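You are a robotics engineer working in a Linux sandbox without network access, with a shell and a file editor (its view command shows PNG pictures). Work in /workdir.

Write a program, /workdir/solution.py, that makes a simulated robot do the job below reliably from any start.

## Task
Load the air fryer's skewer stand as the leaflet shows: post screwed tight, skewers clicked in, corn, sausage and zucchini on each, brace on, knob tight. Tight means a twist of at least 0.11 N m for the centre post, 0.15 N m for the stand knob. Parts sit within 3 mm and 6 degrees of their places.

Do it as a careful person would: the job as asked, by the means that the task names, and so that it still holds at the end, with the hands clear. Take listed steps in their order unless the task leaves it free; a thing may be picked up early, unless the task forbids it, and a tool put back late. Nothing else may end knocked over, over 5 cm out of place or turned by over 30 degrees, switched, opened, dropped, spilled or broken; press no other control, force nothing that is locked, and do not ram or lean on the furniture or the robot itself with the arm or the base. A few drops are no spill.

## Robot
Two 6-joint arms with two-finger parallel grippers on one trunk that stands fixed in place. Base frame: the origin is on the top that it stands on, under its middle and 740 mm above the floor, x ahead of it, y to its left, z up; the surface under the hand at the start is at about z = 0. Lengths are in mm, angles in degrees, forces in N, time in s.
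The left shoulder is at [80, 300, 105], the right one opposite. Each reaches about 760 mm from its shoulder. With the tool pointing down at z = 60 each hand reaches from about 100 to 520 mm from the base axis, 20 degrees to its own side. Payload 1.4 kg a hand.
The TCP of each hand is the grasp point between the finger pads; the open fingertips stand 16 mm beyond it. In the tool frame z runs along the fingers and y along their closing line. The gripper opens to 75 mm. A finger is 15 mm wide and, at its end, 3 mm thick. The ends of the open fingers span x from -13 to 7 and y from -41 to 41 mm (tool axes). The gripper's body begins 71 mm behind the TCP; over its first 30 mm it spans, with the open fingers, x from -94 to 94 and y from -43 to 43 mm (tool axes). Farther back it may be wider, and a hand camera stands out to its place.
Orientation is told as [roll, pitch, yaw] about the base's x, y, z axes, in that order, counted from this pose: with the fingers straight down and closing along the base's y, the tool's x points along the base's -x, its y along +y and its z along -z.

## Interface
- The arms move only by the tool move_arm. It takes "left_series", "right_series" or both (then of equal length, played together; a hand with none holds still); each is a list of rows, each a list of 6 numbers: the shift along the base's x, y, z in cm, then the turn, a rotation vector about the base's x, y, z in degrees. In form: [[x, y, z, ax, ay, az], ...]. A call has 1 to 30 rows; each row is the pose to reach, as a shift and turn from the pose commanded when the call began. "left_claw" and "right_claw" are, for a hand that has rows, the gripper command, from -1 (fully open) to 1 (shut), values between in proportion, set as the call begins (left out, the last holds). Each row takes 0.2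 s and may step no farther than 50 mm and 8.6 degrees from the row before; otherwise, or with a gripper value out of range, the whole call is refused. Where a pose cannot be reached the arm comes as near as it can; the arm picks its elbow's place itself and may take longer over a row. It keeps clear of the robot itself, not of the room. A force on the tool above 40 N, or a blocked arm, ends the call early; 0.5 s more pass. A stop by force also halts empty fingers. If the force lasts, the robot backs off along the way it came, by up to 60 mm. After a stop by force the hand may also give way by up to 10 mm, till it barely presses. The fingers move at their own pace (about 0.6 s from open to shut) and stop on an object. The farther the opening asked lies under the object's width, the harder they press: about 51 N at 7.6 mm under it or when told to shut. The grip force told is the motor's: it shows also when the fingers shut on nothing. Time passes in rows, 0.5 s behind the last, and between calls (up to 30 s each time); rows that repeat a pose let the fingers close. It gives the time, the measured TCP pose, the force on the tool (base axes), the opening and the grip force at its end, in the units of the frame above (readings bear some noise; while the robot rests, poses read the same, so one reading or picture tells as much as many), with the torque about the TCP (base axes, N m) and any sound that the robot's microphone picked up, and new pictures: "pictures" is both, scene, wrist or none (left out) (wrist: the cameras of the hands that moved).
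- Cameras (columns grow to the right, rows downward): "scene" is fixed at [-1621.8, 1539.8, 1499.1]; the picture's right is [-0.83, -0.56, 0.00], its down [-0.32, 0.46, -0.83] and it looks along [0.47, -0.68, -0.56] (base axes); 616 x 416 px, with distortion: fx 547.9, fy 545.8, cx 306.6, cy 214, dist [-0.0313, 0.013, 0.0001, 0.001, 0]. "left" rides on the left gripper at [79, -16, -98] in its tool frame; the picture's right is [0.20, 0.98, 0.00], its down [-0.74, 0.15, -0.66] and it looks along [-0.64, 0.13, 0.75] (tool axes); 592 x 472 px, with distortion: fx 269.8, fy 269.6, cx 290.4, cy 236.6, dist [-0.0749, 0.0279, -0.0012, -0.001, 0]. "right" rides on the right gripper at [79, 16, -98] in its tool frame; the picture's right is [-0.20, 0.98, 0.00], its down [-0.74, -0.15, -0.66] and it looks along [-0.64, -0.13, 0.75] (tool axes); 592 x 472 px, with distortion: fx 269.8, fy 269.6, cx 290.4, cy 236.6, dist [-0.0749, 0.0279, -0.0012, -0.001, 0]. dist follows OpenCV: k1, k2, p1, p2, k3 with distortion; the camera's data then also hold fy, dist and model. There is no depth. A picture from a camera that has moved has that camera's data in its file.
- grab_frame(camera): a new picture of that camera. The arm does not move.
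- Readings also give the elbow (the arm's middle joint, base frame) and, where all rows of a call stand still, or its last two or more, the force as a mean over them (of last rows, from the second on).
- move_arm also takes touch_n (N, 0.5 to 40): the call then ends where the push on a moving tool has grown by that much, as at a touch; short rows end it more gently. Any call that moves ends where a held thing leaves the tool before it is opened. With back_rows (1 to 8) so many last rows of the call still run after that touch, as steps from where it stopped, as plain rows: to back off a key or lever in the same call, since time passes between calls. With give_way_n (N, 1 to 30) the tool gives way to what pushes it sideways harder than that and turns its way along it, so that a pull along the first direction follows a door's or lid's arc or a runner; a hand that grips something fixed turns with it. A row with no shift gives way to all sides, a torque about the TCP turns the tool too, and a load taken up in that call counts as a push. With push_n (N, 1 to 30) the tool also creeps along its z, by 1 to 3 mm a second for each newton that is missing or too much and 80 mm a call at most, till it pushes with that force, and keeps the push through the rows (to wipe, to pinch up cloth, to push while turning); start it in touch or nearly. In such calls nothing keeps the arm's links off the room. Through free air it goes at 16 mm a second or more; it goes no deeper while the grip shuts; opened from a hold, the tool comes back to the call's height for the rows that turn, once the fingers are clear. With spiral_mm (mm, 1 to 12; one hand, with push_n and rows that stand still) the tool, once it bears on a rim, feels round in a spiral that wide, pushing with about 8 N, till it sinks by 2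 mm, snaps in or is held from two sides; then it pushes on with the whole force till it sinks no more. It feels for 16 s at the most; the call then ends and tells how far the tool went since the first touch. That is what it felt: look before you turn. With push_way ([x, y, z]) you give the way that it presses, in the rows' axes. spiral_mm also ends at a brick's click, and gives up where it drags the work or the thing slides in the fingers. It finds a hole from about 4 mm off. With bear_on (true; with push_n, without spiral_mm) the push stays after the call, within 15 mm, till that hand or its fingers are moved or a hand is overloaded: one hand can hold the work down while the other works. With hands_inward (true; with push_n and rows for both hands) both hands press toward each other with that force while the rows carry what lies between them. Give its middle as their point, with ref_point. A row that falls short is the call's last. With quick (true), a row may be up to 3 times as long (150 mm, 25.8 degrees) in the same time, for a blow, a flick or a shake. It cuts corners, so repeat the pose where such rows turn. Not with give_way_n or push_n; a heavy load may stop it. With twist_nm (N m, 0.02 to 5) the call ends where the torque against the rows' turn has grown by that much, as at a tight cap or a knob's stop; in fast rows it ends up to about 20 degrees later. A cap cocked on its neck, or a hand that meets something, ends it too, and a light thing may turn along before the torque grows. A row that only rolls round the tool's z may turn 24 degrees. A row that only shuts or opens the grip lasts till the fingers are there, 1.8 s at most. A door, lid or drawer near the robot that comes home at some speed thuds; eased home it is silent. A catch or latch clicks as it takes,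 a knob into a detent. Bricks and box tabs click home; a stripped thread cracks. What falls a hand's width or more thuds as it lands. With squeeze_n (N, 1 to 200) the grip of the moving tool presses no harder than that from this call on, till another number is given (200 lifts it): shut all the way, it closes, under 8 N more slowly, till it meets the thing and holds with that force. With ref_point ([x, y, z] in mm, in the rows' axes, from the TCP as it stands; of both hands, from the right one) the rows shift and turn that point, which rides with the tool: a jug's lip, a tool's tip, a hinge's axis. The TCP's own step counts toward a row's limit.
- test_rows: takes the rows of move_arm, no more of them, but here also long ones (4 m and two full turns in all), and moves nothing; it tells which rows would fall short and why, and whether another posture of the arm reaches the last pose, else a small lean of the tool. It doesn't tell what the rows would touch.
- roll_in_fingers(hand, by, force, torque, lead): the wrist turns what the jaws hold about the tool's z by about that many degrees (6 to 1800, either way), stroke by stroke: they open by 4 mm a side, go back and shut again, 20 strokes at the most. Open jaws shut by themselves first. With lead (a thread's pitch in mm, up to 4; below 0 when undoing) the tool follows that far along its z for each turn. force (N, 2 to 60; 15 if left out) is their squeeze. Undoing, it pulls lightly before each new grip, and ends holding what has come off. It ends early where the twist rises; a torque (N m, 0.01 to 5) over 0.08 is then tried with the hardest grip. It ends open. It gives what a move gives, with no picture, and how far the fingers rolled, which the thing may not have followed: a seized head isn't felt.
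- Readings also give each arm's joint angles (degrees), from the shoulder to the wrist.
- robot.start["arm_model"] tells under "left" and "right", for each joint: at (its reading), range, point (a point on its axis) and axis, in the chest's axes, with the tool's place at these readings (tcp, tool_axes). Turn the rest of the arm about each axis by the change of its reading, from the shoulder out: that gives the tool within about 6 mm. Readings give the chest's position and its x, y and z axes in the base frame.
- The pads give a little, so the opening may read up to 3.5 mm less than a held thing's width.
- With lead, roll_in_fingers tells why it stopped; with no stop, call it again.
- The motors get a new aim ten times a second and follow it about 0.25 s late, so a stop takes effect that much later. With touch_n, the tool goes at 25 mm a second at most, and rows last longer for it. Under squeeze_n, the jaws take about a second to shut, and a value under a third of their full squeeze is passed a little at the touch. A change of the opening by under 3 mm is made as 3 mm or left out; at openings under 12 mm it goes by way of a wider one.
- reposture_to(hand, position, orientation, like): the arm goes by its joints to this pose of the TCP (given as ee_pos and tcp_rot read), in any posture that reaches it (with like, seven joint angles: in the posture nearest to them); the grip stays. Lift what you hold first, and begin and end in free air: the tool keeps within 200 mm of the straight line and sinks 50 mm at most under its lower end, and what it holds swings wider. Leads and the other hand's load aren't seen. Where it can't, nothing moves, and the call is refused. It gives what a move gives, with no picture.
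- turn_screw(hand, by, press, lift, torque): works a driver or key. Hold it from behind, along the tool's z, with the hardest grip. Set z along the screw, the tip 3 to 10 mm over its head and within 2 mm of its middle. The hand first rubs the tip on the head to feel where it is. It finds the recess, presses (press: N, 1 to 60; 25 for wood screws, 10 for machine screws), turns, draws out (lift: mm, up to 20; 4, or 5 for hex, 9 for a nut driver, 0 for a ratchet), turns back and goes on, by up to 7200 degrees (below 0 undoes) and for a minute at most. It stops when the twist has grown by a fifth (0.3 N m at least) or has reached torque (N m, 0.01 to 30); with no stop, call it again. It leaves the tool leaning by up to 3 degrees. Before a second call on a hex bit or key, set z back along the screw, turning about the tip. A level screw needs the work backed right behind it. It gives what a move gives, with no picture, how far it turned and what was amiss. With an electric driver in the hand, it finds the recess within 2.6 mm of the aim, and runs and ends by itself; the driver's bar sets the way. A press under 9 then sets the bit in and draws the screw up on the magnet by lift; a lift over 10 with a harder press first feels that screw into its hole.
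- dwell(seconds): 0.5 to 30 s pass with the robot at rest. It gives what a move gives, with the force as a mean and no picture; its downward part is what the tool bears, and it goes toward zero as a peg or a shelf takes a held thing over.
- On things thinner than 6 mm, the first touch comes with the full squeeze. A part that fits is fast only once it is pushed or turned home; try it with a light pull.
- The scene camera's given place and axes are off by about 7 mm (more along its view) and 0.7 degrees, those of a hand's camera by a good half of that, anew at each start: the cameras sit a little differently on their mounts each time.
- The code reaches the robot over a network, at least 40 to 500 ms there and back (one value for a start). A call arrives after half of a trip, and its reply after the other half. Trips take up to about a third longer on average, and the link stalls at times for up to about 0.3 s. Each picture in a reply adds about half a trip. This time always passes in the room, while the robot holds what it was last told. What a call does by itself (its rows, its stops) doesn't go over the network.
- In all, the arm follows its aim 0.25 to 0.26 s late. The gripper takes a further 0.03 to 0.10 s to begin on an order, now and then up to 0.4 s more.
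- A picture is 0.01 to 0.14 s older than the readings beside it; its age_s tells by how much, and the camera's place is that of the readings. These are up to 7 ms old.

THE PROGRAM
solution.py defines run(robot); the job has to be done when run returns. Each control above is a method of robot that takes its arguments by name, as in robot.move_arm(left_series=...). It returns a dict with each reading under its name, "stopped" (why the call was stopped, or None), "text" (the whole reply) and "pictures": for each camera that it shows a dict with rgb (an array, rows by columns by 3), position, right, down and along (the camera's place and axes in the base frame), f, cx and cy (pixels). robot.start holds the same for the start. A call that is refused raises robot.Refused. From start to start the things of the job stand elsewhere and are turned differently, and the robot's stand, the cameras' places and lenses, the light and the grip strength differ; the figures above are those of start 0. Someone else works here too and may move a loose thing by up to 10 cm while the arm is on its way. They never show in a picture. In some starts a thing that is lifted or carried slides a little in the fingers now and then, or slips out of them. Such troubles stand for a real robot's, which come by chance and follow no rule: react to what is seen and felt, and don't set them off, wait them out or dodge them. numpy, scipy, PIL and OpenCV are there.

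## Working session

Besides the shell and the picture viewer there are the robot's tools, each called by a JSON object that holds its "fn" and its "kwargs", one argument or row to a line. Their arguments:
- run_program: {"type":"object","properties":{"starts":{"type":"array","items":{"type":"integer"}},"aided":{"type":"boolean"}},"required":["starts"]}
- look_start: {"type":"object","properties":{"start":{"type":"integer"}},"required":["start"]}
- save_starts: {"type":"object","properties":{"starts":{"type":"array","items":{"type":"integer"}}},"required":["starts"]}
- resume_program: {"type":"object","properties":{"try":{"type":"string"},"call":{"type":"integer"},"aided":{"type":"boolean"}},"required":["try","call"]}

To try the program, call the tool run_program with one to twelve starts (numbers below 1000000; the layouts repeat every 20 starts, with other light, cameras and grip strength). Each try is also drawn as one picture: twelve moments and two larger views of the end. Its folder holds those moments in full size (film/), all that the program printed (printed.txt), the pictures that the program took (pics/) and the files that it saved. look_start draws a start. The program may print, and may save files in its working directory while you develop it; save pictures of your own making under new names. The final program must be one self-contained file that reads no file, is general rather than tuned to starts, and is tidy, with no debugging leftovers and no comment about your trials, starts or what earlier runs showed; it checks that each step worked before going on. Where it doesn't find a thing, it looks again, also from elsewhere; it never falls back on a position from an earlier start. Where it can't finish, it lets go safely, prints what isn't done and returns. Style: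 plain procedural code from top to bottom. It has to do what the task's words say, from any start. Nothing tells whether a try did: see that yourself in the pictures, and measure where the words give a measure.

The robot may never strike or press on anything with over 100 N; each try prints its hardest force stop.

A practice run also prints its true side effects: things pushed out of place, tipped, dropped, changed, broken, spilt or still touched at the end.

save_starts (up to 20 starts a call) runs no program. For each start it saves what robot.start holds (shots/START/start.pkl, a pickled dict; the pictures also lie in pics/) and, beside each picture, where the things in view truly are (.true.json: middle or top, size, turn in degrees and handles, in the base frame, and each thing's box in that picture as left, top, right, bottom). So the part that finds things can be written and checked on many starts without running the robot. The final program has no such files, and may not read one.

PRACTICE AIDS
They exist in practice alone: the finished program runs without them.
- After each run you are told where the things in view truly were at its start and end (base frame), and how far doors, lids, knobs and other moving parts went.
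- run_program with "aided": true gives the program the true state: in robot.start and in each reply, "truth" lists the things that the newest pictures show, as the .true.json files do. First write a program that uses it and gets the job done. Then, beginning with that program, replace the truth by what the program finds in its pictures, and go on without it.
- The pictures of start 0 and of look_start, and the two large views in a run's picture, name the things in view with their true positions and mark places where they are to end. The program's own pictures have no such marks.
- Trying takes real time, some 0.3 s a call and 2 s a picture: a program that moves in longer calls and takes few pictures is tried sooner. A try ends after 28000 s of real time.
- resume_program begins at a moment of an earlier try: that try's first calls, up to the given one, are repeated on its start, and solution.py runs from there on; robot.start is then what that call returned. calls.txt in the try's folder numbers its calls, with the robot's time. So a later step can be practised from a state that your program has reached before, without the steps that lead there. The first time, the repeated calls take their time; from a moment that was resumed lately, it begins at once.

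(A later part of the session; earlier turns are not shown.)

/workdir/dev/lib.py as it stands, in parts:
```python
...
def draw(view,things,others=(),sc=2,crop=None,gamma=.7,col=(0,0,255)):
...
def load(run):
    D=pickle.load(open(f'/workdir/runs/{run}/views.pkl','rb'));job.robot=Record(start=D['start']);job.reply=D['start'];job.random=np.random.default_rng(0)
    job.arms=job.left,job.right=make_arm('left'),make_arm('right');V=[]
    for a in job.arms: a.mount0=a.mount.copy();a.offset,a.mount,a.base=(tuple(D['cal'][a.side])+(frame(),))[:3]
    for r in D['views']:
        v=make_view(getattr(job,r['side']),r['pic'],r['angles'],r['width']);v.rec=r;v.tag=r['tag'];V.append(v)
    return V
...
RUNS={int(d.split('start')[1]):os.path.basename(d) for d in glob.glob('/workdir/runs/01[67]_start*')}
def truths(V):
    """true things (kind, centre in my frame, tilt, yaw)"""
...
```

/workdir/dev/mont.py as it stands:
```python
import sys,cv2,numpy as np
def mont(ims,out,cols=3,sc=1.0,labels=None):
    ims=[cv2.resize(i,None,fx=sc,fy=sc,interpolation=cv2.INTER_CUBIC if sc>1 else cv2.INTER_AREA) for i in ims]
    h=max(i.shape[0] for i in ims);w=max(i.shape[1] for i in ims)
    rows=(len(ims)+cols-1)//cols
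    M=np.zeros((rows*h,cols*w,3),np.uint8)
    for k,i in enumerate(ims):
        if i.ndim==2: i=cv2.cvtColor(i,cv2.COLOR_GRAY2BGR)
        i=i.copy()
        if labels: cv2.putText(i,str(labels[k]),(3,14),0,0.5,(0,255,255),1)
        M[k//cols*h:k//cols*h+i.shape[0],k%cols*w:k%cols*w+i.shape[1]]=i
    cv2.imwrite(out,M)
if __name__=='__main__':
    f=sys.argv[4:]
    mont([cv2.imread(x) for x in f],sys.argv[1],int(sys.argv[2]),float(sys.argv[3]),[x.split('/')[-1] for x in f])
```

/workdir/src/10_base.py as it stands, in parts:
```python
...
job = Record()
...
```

View /workdir/start0/pics/000_scene.png

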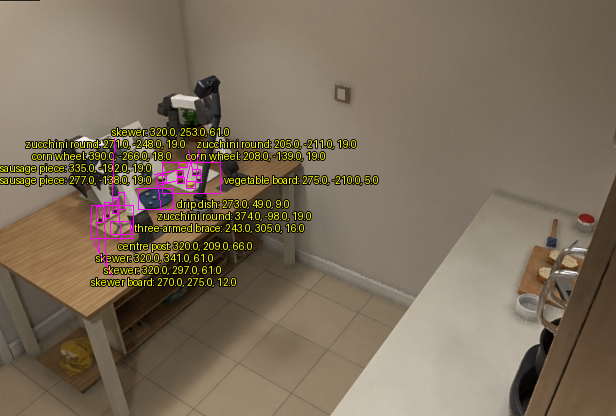

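```bash
cd /workdir && ls runs/018_start0 runs/016_start2 | head -40; cat runs/016_start2/log.txt | cut -c1-200 | head -30; python3 - <<'E'
import sys; sys.argv=['x']
exec(open('/workdir/dev/lib.py').read())
V=load(RUNS[6]);T=truths(V)
S=[v for v in V if v.tag=='scan']
ims=[cv2.resize(draw(v,[],sc=1),(444,354)) for v in S]
cv2.imwrite('/tmp/a.jpg',np.vstack([np.hstack(ims[i:i+4]) for i in (0,4,8)]))
for t in T: print(t.kind,t.centre,t.tilt,round(t.yaw),t.low)
print(job.robot.start['truth'][0])
E
```

```text
runs/016_start2:
calls.txt
film
film.png
log.txt
pics
printed.txt
solution.py
views.pkl

runs/018_start0:
calls.txt
film
film.png
log.txt
pics
printed.txt
solution.py
views.pkl
[13 c8]   not allowed [ 63.5   10.81  75.49  82.34  97.37 -72.88]
[13 c9]   not allowed [ 67.79  -2.11  55.56  80.82 104.59 -99.99]
[13 c10]   not allowed [ 68.5   -5.93  78.49  74.78 103.91 -58.88]
[18 c14]   not allowed [ 63.5   10.81  75.49  82.34  97.37 -72.88]
[18 c15]   not allowed [ 67.79  -2.11  55.56  80.82 104.59 -99.99]
[18 c16]   not allowed [ 65.6  -12.51  85.22  61.37 106.69 -87.8 ]
[24 c20]   not allowed [ 63.5   10.81  75.49  82.34  97.37 -72.88]
[24 c21]   not allowed [ 67.79  -2.11  55.56  80.82 104.59 -99.99]
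[24 c22]   not allowed [ 65.6  -12.51  85.22  61.37 106.69 -87.8 ]
[28 c26]   not allowed [ 63.5   10.81  75.49  82.34  97.37 -72.88]
[28 c27]   not allowed [ 67.79  -2.11  55.56  80.82 104.59 -99.99]
[28 c28]   not allowed [ 65.6  -12.51  85.22  61.37 106.69 -87.8 ]
[50 c38]   not allowed [ 64.     5.48  70.51  83.99 107.47 -88.65]
[50 c39]   not allowed [ 43.34 -22.38  97.64  68.14  93.87 -84.9 ]
[66 c47]   not allowed [ -9.11 -33.31 119.14  58.9   57.82 107.54]
[66 c48]   not allowed [ 18.96 -33.81 112.28  45.91  72.14 106.2 ]
[66 c49]   not allowed [ 14.83 -36.89  84.83  80.77  88.64 111.74]
[66 c50]   not allowed [ 38.92 -41.88 113.    75.51  84.75  82.19]
[71 c54]   not allowed [-48.56 -23.1  112.74  78.98  44.56  76.31]
[82 c61]   not allowed [ 56.78 -20.5  105.8   84.83 130.48 -87.99]
[103 c72]   not allowed [ 56.78 -20.5  105.8   84.83 130.48 -87.99]
[112 c77]   not allowed [ 16.52 -25.29 120.84  62.4   67.32 109.84]
[120 c81]   not allowed [   5.44  -30.03  111.47   79.88  118.1  -108.42]
[120 c82]   not allowed [ 56.78 -20.5  105.8   84.83 130.48 -87.99]
[144 c98]   not allowed [  -7.82  -31.19  113.66   82.8    91.89 -101.85]
[144 c99]   not allowed [ -5.69  -6.23 107.53  75.34 123.65 -66.33]
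dish [ 253.43 -118.31    9.  ] 0 -2 0.0
corn [ 206.99 -291.71   19.  ] 0 4 10.0
corn [ 313.4  -417.74   19.  ] 0 -1 10.0
corn [ 355.22 -504.34   14.  ] 14 214 -2.0
sausage [ 152.69 -487.84    9.  ] 0 132 0.0
sausage [ 275.98 -293.27   19.  ] 0 141 10.0
sausage [ 390.46 -390.57   15.  ] 26 115 -2.0
zucchini [ 223.72 -488.47   16.  ] 22 166 -1.0
zucchini [ 342.89 -296.74   19.  ] 0 260 10.0
brace [258.39 150.69  16.  ] 0 -2 10.0
post [331.79  51.9   66.  ] 0 -2 13.0
skewer [336.67 183.81  61.  ] 0 -2 13.0
skewer [335.04 139.84  61.  ] 0 -2 13.0
skewer [333.41  95.87  61.  ] 0 -2 13.0
knob [246.99  59.05  19.  ] 0 178 10.0
vegetable board [ 271.31 -365.14    5.  ] 0 -2 0.0
skewer board [284.26 119.71  12.  ] 0 -2 0.0
zucchini [ 201.33 -363.55   19.  ] 0 18 10.0
{'name': 'drip dish', 'centre': [248.0, -114.0, 9.0], 'size': [180.0, 180.0, 18.0], 'yaw': -90.0, 'tilt': 0, 'foot_top_z': [0.0, 18.0]}
```

View /tmp/a.jpg

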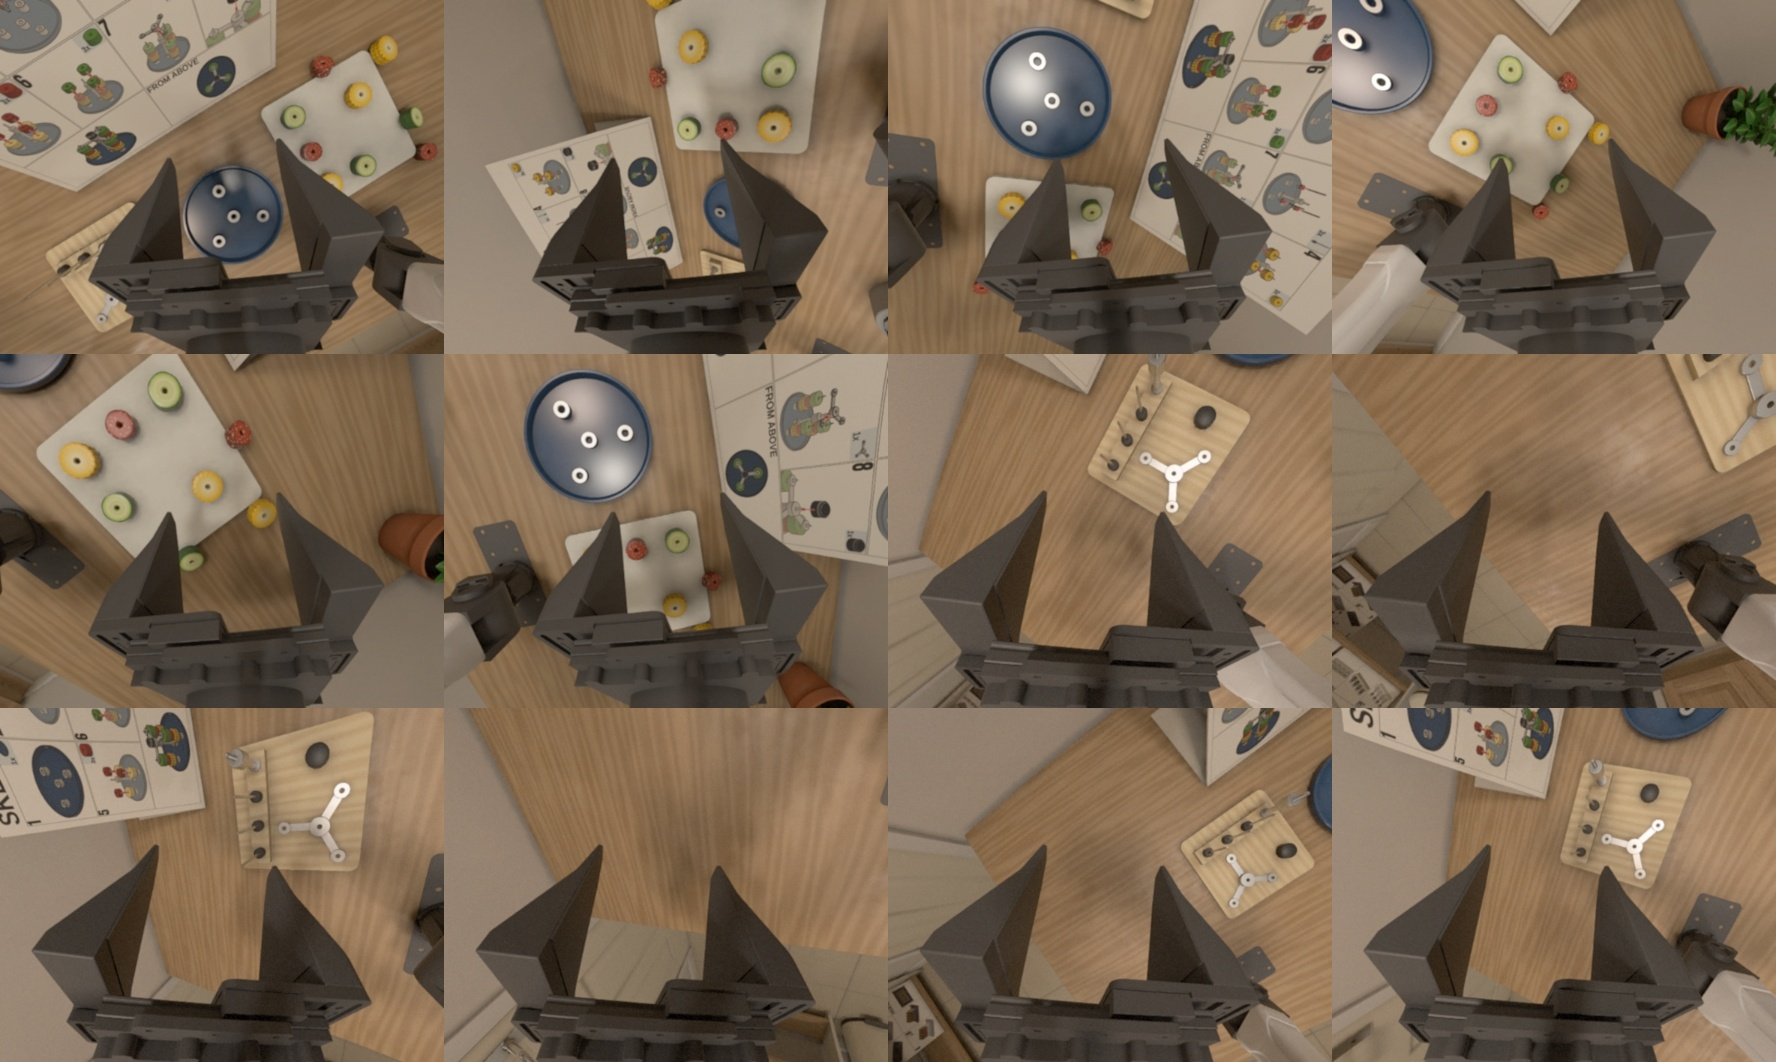

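```bash
cd /workdir && python3 - <<'E'
import sys,pickle,glob,os,numpy as np
KN={"drip dish","centre post","skewer","corn wheel","sausage piece","zucchini round","three-armed brace","stand knob","vegetable board","skewer board","skewer stand leaflet"}
for d in sorted(glob.glob('runs/01[67]_start*'),key=lambda d:int(d.split('start')[1])):
    D=pickle.load(open(d+'/views.pkl','rb'));L={}
    for T in [D['start']['truth']]+[v['truth'] for v in D['views']]:
        for t in T or []:
            L[t['name']]=t
    print(d.split('start')[1],[(n,t['centre'],t['size']) for n,t in L.items() if n not in KN],'VB',L['vegetable board']['centre'][:2],L['vegetable board']['yaw']+90,'SB',L['skewer board']['centre'][:2],'dish',L['drip dish']['centre'][:2])
E
cat runs/018_start0/printed.txt | head -20
```

```text
0 [] VB [275.0, -210.0] 0.0 SB [270.0, 275.0] dish [273.0, 49.0]
1 [] VB [275.0, -260.0] 0.0 SB [270.0, 225.0] dish [269.0, 0.0]
2 [('basil plant', [625.0, -661.0, 125.0], [160.0, 160.0, 250.0])] VB [325.0, -310.0] 0.0 SB [320.0, 175.0] dish [298.0, -79.0]
3 [] VB [325.0, -210.0] 0.0 SB [320.0, 275.0] dish [302.0, 19.0]
4 [] VB [325.0, -260.0] 0.0 SB [320.0, 225.0] dish [323.0, 1.0]
5 [] VB [325.0, -160.0] 0.0 SB [320.0, 325.0] dish [307.0, 81.0]
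6 [] VB [275.0, -360.0] 0.0 SB [270.0, 125.0] dish [248.0, -114.0]
7 [('basil plant', [625.0, -611.0, 125.0], [160.0, 160.0, 250.0])] VB [325.0, -260.0] 0.0 SB [320.0, 225.0] dish [324.0, -15.0]
8 [('basil plant', [625.0, -611.0, 125.0], [160.0, 160.0, 250.0])] VB [325.0, -260.0] 0.0 SB [320.0, 225.0] dish [295.0, -15.0]
9 [] VB [325.0, -260.0] 0.0 SB [320.0, 225.0] dish [320.0, -10.0]
10 [] VB [275.0, -210.0] 0.0 SB [280.0, 278.0] dish [262.0, 31.0]
11 [('basil plant', [575.0, -611.0, 125.0], [160.0, 160.0, 250.0])] VB [275.0, -260.0] 0.0 SB [270.0, 225.0] dish [258.0, -12.0]
12 [] VB [325.0, -210.0] 0.0 SB [320.0, 275.0] dish [320.0, 54.0]
13 [] VB [325.0, -260.0] 0.0 SB [320.0, 225.0] dish [311.0, 4.0]
14 [] VB [325.0, -260.0] 0.0 SB [320.0, 225.0] dish [315.0, 8.0]
the right hand cannot draw backTraceback (most recent call last):
  File "<stdin>", line 8, in <module>
KeyError: 'skewer board'
```

```bash
cd /workdir && python3 - <<'E'
import sys,pickle,glob,os,numpy as np
for d in sorted(glob.glob('runs/01[67]_start*'),key=lambda d:int(d.split('start')[1])):
    D=pickle.load(open(d+'/views.pkl','rb'));seen={}
    for i,T in enumerate([D['start']['truth']]+[v['truth'] for v in D['views']]):
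        for t in T or []:
            L=seen.setdefault(t['name'],[])
            if not any(np.linalg.norm(np.array(o[1])-t['centre'])<3 for o in L): L.append((i,t['centre'],t['yaw'],t['tilt']))
    N={'skewer':3,'corn wheel':3,'sausage piece':3,'zucchini round':3}
    print(d.split('start')[1],{n:L for n,L in seen.items() if len(L)>N.get(n,1)})
E
cat runs/016_start10/printed.txt | head; grep -c . runs/016_start10/calls.txt
```

```text
0 {}
1 {}
2 {}
3 {}
4 {}
5 {}
6 {}
7 {}
8 {}
9 {}
10 {}
11 {}
12 {}
13 {}
14 {}
15 {}
16 {}
17 {}
18 {}
19 {}
102
```

```bash
cd /workdir && grep -h -E "picked|plan|seen|held|after|released" runs/01[1235]_start28/log.txt | grep -v CHECK | sed -E 's/dq \[[^]]*\] F \[[^]]*\] T \[[^]]*\]//' | cut -c1-150 | head -70; cat dev/sub.py
```

```text
[156 c64] plan skewer 16.1698574449696 tilt 9.999999999999972
[166 c67] seen skewer 0.75 [372.55 287.45  12.81] lean 0.2 h -1.1 truth [370.0, 291.0, 61.0] z 13.0 tilt 0 yaw -90.0
[178 c72] picked  w 2.8 g 55.3
[187 c76] held skewer 0.58 [340.44  -9.69  48.42] lean 2.8 h -99.6 truth [346.0, -3.0, 96.0] z 47.0 tilt 1 yaw 172.0
[195 c80] held skewer 0.45 [342.02 -14.3   24.53] lean 9.0 h -100.8 truth [344.0, -5.0, 71.0] z 22.0 tilt 4 yaw 171.0
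[203 c84] held skewer 0.57 [341.49 -12.2   24.58] lean 1.6 h -100.5 truth [348.0, -8.0, 71.0] z 22.0 tilt 4 yaw 171.0
[236 c99] held skewer 0.58 [338.9  -10.    10.44] lean 5.5 h -100.5 truth [347.0, -5.0, 56.0] z 8.0 tilt 0 yaw 172.0
[238 c100] released  w 13.8 g 0.1
[241 c101] plan skewer 16.08196575442393 tilt 9.999999999999972
[251 c105] seen skewer 0.67 [371.59 244.73  12.87] lean 0.2 h -1.1 truth [370.0, 247.0, 61.0] z 13.0 tilt 0 yaw -90.0
[263 c110] picked  w 2.8 g 54.9
[272 c114] held skewer 0.54 [256.69  23.53  42.31] lean 5.7 h -110.0 truth [262.0, 27.0, 89.0] z 41.0 tilt 1 yaw 162.0
[277 c117] held skewer 0.55 [255.13  19.15  23.15] lean 1.6 h -110.8 truth [259.0, 27.0, 70.0] z 21.0 tilt 6 yaw 161.0
[289 c122] held skewer 0.51 [256.24  21.    24.88] lean 0.8 h -110.5 truth [258.0, 29.0, 72.0] z 22.0 tilt 8 yaw 162.0
[308 c130] held skewer 0.41 [258.43  17.11  18.24] lean 6.3 h -110.7 truth [259.0, 29.0, 65.0] z 15.0 tilt 10 yaw 162.0
[156 c64] plan post 15.079236143480253 tilt 9.999999999999972
[162 c67] seen post 0.63 [369.06 154.24  12.99] lean 0.3 h -1.1 truth [370.0, 159.0, 66.0] z 13.0 tilt 0 yaw -90.0
[177 c73] picked  w 21.0 g 54.8
[189 c78] held post 0.6 [287.16 -19.31  38.84] lean 0.7 h -20.6 truth [293.0, -13.0, 91.0] z 38.0 tilt 1 yaw -109.0
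[200 c83] held post 0.55 [291.02 -19.84  23.66] lean 0.2 h -20.4 truth [297.0, -16.0, 76.0] z 23.0 tilt 0 yaw -110.0
[397 c148] released  w 31.7 g 0.1
[399 c150] after dish 0.83 [289.01 -20.2   -0.5 ] lean 0.1 h 9.3 truth [296.0, -15.0, 9.0] z 0.0 tilt 0 yaw -79.0
[399 c150] plan skewer 16.065516059224215 tilt 9.999999999999972
[408 c153] seen skewer 0.67 [372.15 289.16  13.23] lean 0.2 h -1.1 truth [370.0, 291.0, 61.0] z 13.0 tilt 0 yaw -90.0
[421 c158] picked  w 2.8 g 55.1
[431 c162] held skewer 0.62 [338.06  -6.22  36.72] lean 0.4 h -70.1 truth [344.0, 0.0, 85.0] z 37.0 tilt 1 yaw -155.0
[439 c166] held skewer 0.56 [340.53 -11.5   24.41] lean 0.1 h -70.7 truth [346.0, -5.0, 72.0] z 24.0 tilt 1 yaw -156.0
[455 c172] released  w 13.8 g 0.1
[459 c174] after dish 0.75 [288.55 -19.51  -0.5 ] lean 0.3 h 9.3 truth [296.0, -15.0, 9.0] z 0.0 tilt 0 yaw -79.0
[464 c175] plan skewer 14.919776171252648 tilt 19.99999999999997
[472 c178] seen skewer 0.66 [369.14 241.1   13.15] lean 0.1 h -1.1 truth [370.0, 247.0, 61.0] z 13.0 tilt 0 yaw -90.0
[485 c183] picked  w 2.9 g 55.1
[492 c187] held skewer 0.63 [256.08  20.63  45.49] lean 0.5 h 59.2 truth [261.0, 26.0, 93.0] z 45.0 tilt 1 yaw -30.0
[504 c192] held skewer 0.6 [256.27  19.61  23.98] lean 0.1 h 59.4 truth [261.0, 25.0, 72.0] z 24.0 tilt 0 yaw -30.0
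[529 c200] released  w 13.9 g 0.0
[532 c202] after dish 0.84 [289.77 -21.24   0.4 ] lean 0.1 h 9.3 truth [296.0, -15.0, 9.0] z 0.0 tilt 0 yaw -79.0
[534 c203] plan skewer 17.76911582537338 tilt 9.999999999999972
[540 c206] seen skewer 0.69 [370.16 198.75  13.09] lean 0.3 h -1.1 truth [370.0, 203.0, 61.0] z 13.0 tilt 0 yaw -90.0
[556 c212] picked  w 2.6 g 55.2
[568 c217] held skewer 0.48 [274.04 -70.6   48.63] lean 0.9 h -80.5 truth [282.0, -63.0, 96.0] z 47.0 tilt 1 yaw -169.0
[580 c222] held skewer 0.68 [268.91 -68.73  23.  ] lean 0.1 h -80.8 truth [277.0, -64.0, 71.0] z 23.0 tilt 0 yaw -169.0
[604 c231] released  w 13.6 g 0.1
[608 c233] after dish 0.71 [289.37 -19.26  -0.52] lean 0.2 h 9.3 truth [296.0, -15.0, 9.0] z 0.0 tilt 0 yaw -79.0
[614 c234] plan corn 12.591175752098762 tilt 9.999999999999972
[619 c237] seen corn 0.78 [ 250.27 -196.14    9.73] lean 0.0 h 4.9 truth [258.0, -189.0, 19.0] z 10.0 tilt 0 yaw -84.0
[632 c242] picked  w 43.5 g 8.4
[643 c246] held corn 0.67 [339.87 -14.51 125.63] lean 1.6 h 48.6 truth [347.0, -8.0, 133.0] z 124.0 tilt 1 yaw -37.0
[655 c251] held corn 0.64 [339.31 -12.28 108.07] lean 0.2 h 49.7 truth [345.0, -5.0, 116.0] z 106.0 tilt 2 yaw -36.0
[680 c258] released  w 53.4 g 0.1
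[684 c260] after dish 0.66 [290.14 -22.19   0.86] lean 0.6 h 9.9 truth [296.0, -15.0, 9.0] z 0.0 tilt 0 yaw -79.0
[690 c261] plan corn 14.660043114181018 tilt 19.99999999999997
[699 c265] seen corn 0.48 [ 324.26 -424.36    0.98] lean 0.2 h 99.9 truth [340.0, -410.0, 9.0] z 0.0 tilt 0 yaw 11.0
[712 c270] picked  w 43.5 g 7.1
[728 c275] held corn 0.5 [263.66  13.19 129.04] lean 1.0 h -20.6 truth [271.0, 18.0, 137.0] z 127.0 tilt 1 yaw -110.0
[740 c280] held corn 0.53 [253.73  20.8  110.62] lean 0.1 h -19.7 truth [261.0, 25.0, 118.0] z 109.0 tilt 0 yaw -109.0
[764 c287] released  w 53.4 g 0.1
[768 c289] after dish 0.7 [288.5  -19.95   0.11] lean 0.4 h 9.5 truth [296.0, -15.0, 9.0] z 0.0 tilt 0 yaw -79.0
[772 c290] plan corn 15.250143336208463 tilt 19.99999999999997
[780 c293] seen corn 0.73 [ 307.39 -271.77   10.35] lean 0.2 h 171.9 truth [316.0, -260.0, 19.0] z 10.0 tilt 0 yaw 83.0
[796 c299] picked  w 43.2 g 10.5
[805 c303] held corn 0.63 [271.65 -74.53 126.05] lean 0.7 h -101.3 truth [279.0, -70.0, 134.0] z 124.0 tilt 1 yaw 170.0
[813 c307] held corn 0.67 [270.33 -69.36 110.48] lean 0.3 h -100.2 truth [277.0, -64.0, 118.0] z 109.0 tilt 0 yaw 171.0
[838 c314] released  w 52.8 g 0.1
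[841 c316] after dish 0.69 [290.42 -21.55   1.95] lean 0.3 h 9.8 truth [296.0, -15.0, 9.0] z 0.0 tilt 0 yaw -79.0
[846 c317] plan sausage 4.74045171823648 tilt 9.999999999999972
[856 c321] seen sausage 0.52 [ 150.3  -355.06    0.05] lean 0.0 h -132.1 truth [165.0, -347.0, 9.0] z 0.0 tilt 0 yaw 139.0
[854 c321] plan sausage 11.728310040223453 tilt 9.999999999999972 of 410
[854 c322] seen sausage 0.47 [ 320.56 -197.12   10.33] lean 0.1 h 141.9 truth [327.0, -188.0, 19.0] z 10.0 tilt 0 yaw 53.0
[866 c327] picked  w 31.0 g 6.8
[876 c333] held sausage 0.62 [340.76 -14.44 131.29] lean 0.5 h 150.2 truth [347.0, -8.0, 140.0] z 131.0 tilt 0 yaw 66.0
def sub(path, old, new):
    path=path if path.startswith('/') else '/workdir/'+path
    s=open(path).read(); assert s.count(old)==1,(path,old,s.count(old))
    open(path,'w').write(s.replace(old,new))
def between(path, a, b, new):
    path=path if path.startswith('/') else '/workdir/'+path
    s=open(path).read(); i=s.index(a); j=s.index(b,i+1) if b else len(s)
    open(path,'w').write(s[:i]+new+s[j:])
```

```bash
cd /workdir && grep -h -E "turn |more|screw|strokes" runs/015_start28/log.txt runs/011_start28/log.txt runs/012_start28/log.txt | cut -c1-230 | tail -42
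```

```text
[1504 c584] turn False 477 0.14 [  2.21   1.27   5.21   1.12   0.19 -89.14] dq [ 0.04  0.6   0.58 -0.26  0.73 -0.99] F [-0.1, -0.1, 3.4] T [-0.01, 0.25, 0.07] w 28.7 g 55.2
[1520 c589] turn True 606 0.24 [  1.06   0.17   4.4    0.57   0.42 -88.68] dq [-0.02  0.82  0.2   0.01  0.12 -1.47] F [-2.3, 2.2, -1.4] T [0.31, 0.34, 0.09] w 28.1 g 55.4
[1536 c594] turn False 735 0.19 [  1.27   0.3    4.39   0.68   0.09 -89.18] dq [ 0.07  0.45  0.81 -0.63  0.41 -0.88] F [-2.1, 2.7, -0.1] T [0.17, 0.27, 0.08] w 28.7 g 55.2
[1552 c599] turn False 864 0.15 [  1.52   0.66   3.01   0.9    0.09 -89.18] dq [ 0.1   0.5   0.47 -0.28  0.6  -0.87] F [-3.2, 3.5, -0.5] T [0.05, 0.3, 0.05] w 28.1 g 55.3
[1568 c604] turn False 993 0.02 [  2.     1.06   2.53   0.45  -0.11 -89.24] dq [-0.13  0.08  1.11 -0.78  0.29 -0.99] F [-5.8, 5.5, 0.7] T [-0.16, -0.03, 0.06] w 28.6 g 55.0
[1584 c609] turn False 1122 0.13 [  1.52   1.18   2.73   1.12   0.28 -89.61] dq [ 0.14  0.57  0.46 -0.24  0.77 -0.39] F [-4.0, 1.9, -0.2] T [0.23, 0.15, 0.05] w 28.5 g 55.3
[1599 c614] turn True 1252 0.26 [  2.31   1.07   2.61   1.01   0.4  -88.88] dq [-0.05  0.88  0.08  0.2   0.51 -1.35] F [-0.7, -0.5, 1.6] T [0.25, 0.47, 0.07] w 28.1 g 55.2
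[1615 c619] turn False 1381 0.17 [  1.8    1.2    0.67   0.67   0.09 -89.48] dq [-0.05  0.28  0.61 -0.34  0.44 -0.69] F [-4.1, 4.2, -0.5] T [-0.05, 0.18, 0.13] w 28.8 g 54.7
[1631 c624] turn False 1510 0.15 [  2.65   1.74   2.38   0.9    0.19 -89.24] dq [-0.13  0.44  0.83 -0.43  0.53 -1.03] F [-3.6, 4.0, 0.5] T [-0.11, 0.14, 0.13] w 28.1 g 55.0
[1646 c629] turn False 1640 0.04 [  0.69   0.13  -0.13   0.34   0.2  -89.64] dq [ 0.01  0.35  0.52 -0.45  0.16 -0.41] F [-4.8, 3.1, 0.0] T [0.02, -0.08, 0.07] w 28.7 g 55.2
[1662 c634] turn False 1769 0.06 [  1.96   1.2    1.48   0.79   0.2  -88.94] dq [-0.06  0.52  0.68 -0.32  0.41 -1.26] F [-5.2, 6.8, -0.3] T [-0.22, -0.02, 0.11] w 28.4 g 54.8
[1678 c639] turn True 1898 0.28 [  1.8    0.9   -0.71   0.79   0.2  -88.84] dq [-0.03  0.63  0.11  0.17  0.4  -1.34] F [-0.8, 1.2, 0.5] T [0.29, 0.47, 0.09] w 28.2 g 54.4
[1694 c644] turn False 2027 0.01 [  1.48   0.85  -1.46   0.44  -0.22 -89.48] dq [-0.03 -0.04  1.01 -0.77  0.37 -0.64] F [-5.8, 4.6, -0.4] T [-0.26, -0.31, 0.16] w 28.8 g 54.6
[1705 c649] turn True 2157 -0.41 [-0.14 -1.04 -0.28 -0.02  0.33 31.44] dq [0. 0. 0. 0. 0. 0.] F [-1.5, 2.6, -0.2] T [0.5, 0.09, -0.25] w 27.8 g 55.1
[1706 c650] more -0.02 [-0.17 -0.94 -0.48 -0.03  0.33 30.24] dq [-0.13 -0.17  1.52 -1.91 -0.71 -1.89] F [1.8, -3.1, 6.2] T [0.49, 0.2, 0.16] w 27.8 g 55.0
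[1706 c651] more 0.06 [-0.15 -0.98 -0.37 -0.13  0.37 28.87] dq [-0.18 -0.35  1.81 -2.28 -0.92 -2.55] F [0.9, -3.8, 5.3] T [0.48, 0.14, 0.24] w 27.8 g 54.7
[1707 c652] more 0.1 [-0.23 -0.93 -0.36 -0.24  0.42 27.  ] dq [-0.21 -0.48  1.99 -2.45 -1.02 -2.68] F [0.6, -4.5, 5.4] T [0.43, 0.01, 0.26] w 27.8 g 55.0
[1708 c653] more 0.14 [-0.23 -0.88 -0.34 -0.2   0.5  25.2 ] dq [-0.26 -0.45  1.96 -2.43 -1.19 -2.9 ] F [0.2, -5.1, 4.3] T [0.47, 0.01, 0.32] w 27.8 g 54.9
[1709 c654] more 0.27 [-0.16 -0.68 -0.33 -0.24  0.64 23.43] dq [-0.36 -0.54  2.08 -2.54 -1.42 -3.18] F [-0.5, -3.8, 4.8] T [0.2, -0.14, 0.36] w 27.8 g 55.4
[1710 c655] more 0.25 [-0.3  -0.75 -0.31 -0.12  0.66 21.69] dq [-0.36 -0.41  1.89 -2.38 -1.53 -3.42] F [1.0, -4.2, 4.7] T [0.26, -0.13, 0.37] w 27.8 g 54.9
[1711 c656] more 0.25 [-0.22 -0.79 -0.5  -0.01  0.68 19.75] dq [-0.38 -0.24  1.61 -2.12 -1.59 -3.48] F [0.4, -5.2, 6.2] T [0.5, 0.03, 0.45] w 27.8 g 55.2
[1712 c657] more 0.29 [-0.24 -0.77 -0.5   0.07  0.48 17.98] dq [-0.29 -0.19  1.54 -2.05 -1.45 -3.65] F [0.0, -4.7, 4.9] T [0.44, -0.11, 0.47] w 27.8 g 55.0
[1713 c658] more 0.37 [-0.22 -0.68 -0.68  0.24  0.57 16.34] dq [-0.35 -0.02  1.24 -1.78 -1.66 -4.03] F [-3.2, 0.3, 1.0] T [0.32, -0.14, 0.52] w 27.8 g 55.4
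[1714 c659] more 0.43 [-0.15 -0.45 -0.49  0.16  0.48 14.64] dq [-0.34 -0.17  1.51 -2.01 -1.69 -4.32] F [0.0, -3.8, 5.1] T [0.14, -0.17, 0.52] w 27.8 g 55.2
[1714 c660] screw True
[220 c87] strokes 30.0 -100.0
[225 c88] turn False 99 [ -1.25  -1.61   5.37  -1.08  -0.03 -99.36] dq [ 0.31 -0.24  1.68 -1.59  0.9  -0.4 ] F [-0.2, -1.7, 2.0] T [-0.02, -0.36, 0.11] w 20.9 g 54.6
[241 c93] turn False 229 [ -1.74  -3.78   7.78  -1.42  -0.51 -99.15] dq [ 0.26  0.02  1.94 -1.73  1.27 -0.69] F [0.3, -0.4, 1.1] T [-0.02, 0.08, 0.1] w 20.7 g 54.8
[256 c98] turn False 358 [ -2.1   -4.11   8.89  -1.42  -0.67 -99.03] dq [ 0.22  0.23  1.87 -1.72  1.3  -0.86] F [0.9, -2.2, 3.0] T [0.1, 0.06, 0.07] w 20.6 g 55.1
[272 c103] turn False 487 [ -1.49  -3.21   6.67  -1.25  -0.35 -99.05] dq [ 0.24 -0.09  1.83 -1.6   1.09 -0.8 ] F [0.1, -0.6, 4.0] T [0.06, 0.01, 0.07] w 20.9 g 54.6
[286 c108] turn False 616 [ -1.38  -1.37   6.28  -1.16  -0.12 -98.96] dq [ 0.39 -0.11  1.77 -1.71  0.97 -0.73] F [-2.2, 0.9, 0.8] T [0.09, 0.01, 0.08] w 20.8 g 55.7
[302 c113] turn False 745 [ -1.73  -3.81   6.68  -1.49  -0.43 -99.06] dq [ 0.29 -0.11  1.87 -1.62  1.32 -0.75] F [1.2, -1.4, 0.9] T [0.19, 0.06, 0.1] w 20.5 g 54.9
[317 c118] turn False 874 [ -1.82  -2.9    6.35  -1.16  -0.11 -99.16] dq [ 0.17 -0.23  1.97 -1.79  0.97 -0.75] F [0.7, -1.7, 1.4] T [0.14, 0.01, 0.13] w 20.8 g 54.5
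[332 c123] turn False 1003 [ -1.6   -2.35   7.68  -1.09  -0.36 -98.93] dq [ 0.25  0.11  1.76 -1.68  0.95 -0.9 ] F [1.0, 0.5, 1.0] T [0.07, 0.19, 0.07] w 20.8 g 55.5
[348 c128] turn False 1131 [ -1.59  -2.71   7.77  -1.16  -0.28 -98.75] dq [ 0.24 -0.05  2.03 -1.83  0.98 -1.1 ] F [1.2, -1.3, 3.2] T [0.1, 0.06, 0.11] w 20.5 g 55.0
[363 c133] turn False 1261 [ -1.43  -2.33   7.28  -1.17  -0.27 -99.24] dq [ 0.29 -0.05  1.91 -1.81  1.02 -0.54] F [-4.0, 3.9, -0.2] T [0.07, 0.0, 0.04] w 20.5 g 55.2
[378 c138] turn False 1390 [ -1.69  -1.92   6.26  -0.92  -0.04 -99.04] dq [ 0.16 -0.13  1.79 -1.7   0.73 -0.86] F [-1.3, 1.5, 0.3] T [0.02, 0.0, 0.06] w 20.8 g 55.5
[391 c143] turn True 1432 [ -2.06  -0.82   6.93  -0.57   0.01 -12.65] dq [0. 0. 0. 0. 0. 0.] F [-0.9, 0.8, -0.6] T [-0.09, 0.04, -0.1] w 20.7 g 54.8
[392 c144] more [ -2.39  -1.38   6.71  -0.56   0.03 -13.75] dq [ 0.06  0.66  0.68 -1.22  0.23 -1.9 ] F [0.3, -1.1, 3.0] T [0.11, 0.03, 0.19] w 20.7 g 55.0
[393 c145] more [ -2.52  -1.91   7.01  -0.48  -0.16 -14.94] dq [-0.11  0.79  0.57 -1.1   0.06 -1.96] F [2.0, -4.0, 4.9] T [0.26, 0.11, 0.22] w 20.7 g 54.8
[394 c146] more [ -2.52  -1.6    6.81  -0.48  -0.15 -15.54] dq [-0.05  0.81  0.48 -1.07 -0.02 -2.48] F [-1.5, -0.2, 2.6] T [0.19, 0.04, 0.21] w 20.7 g 55.1
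[395 c147] screw True
```

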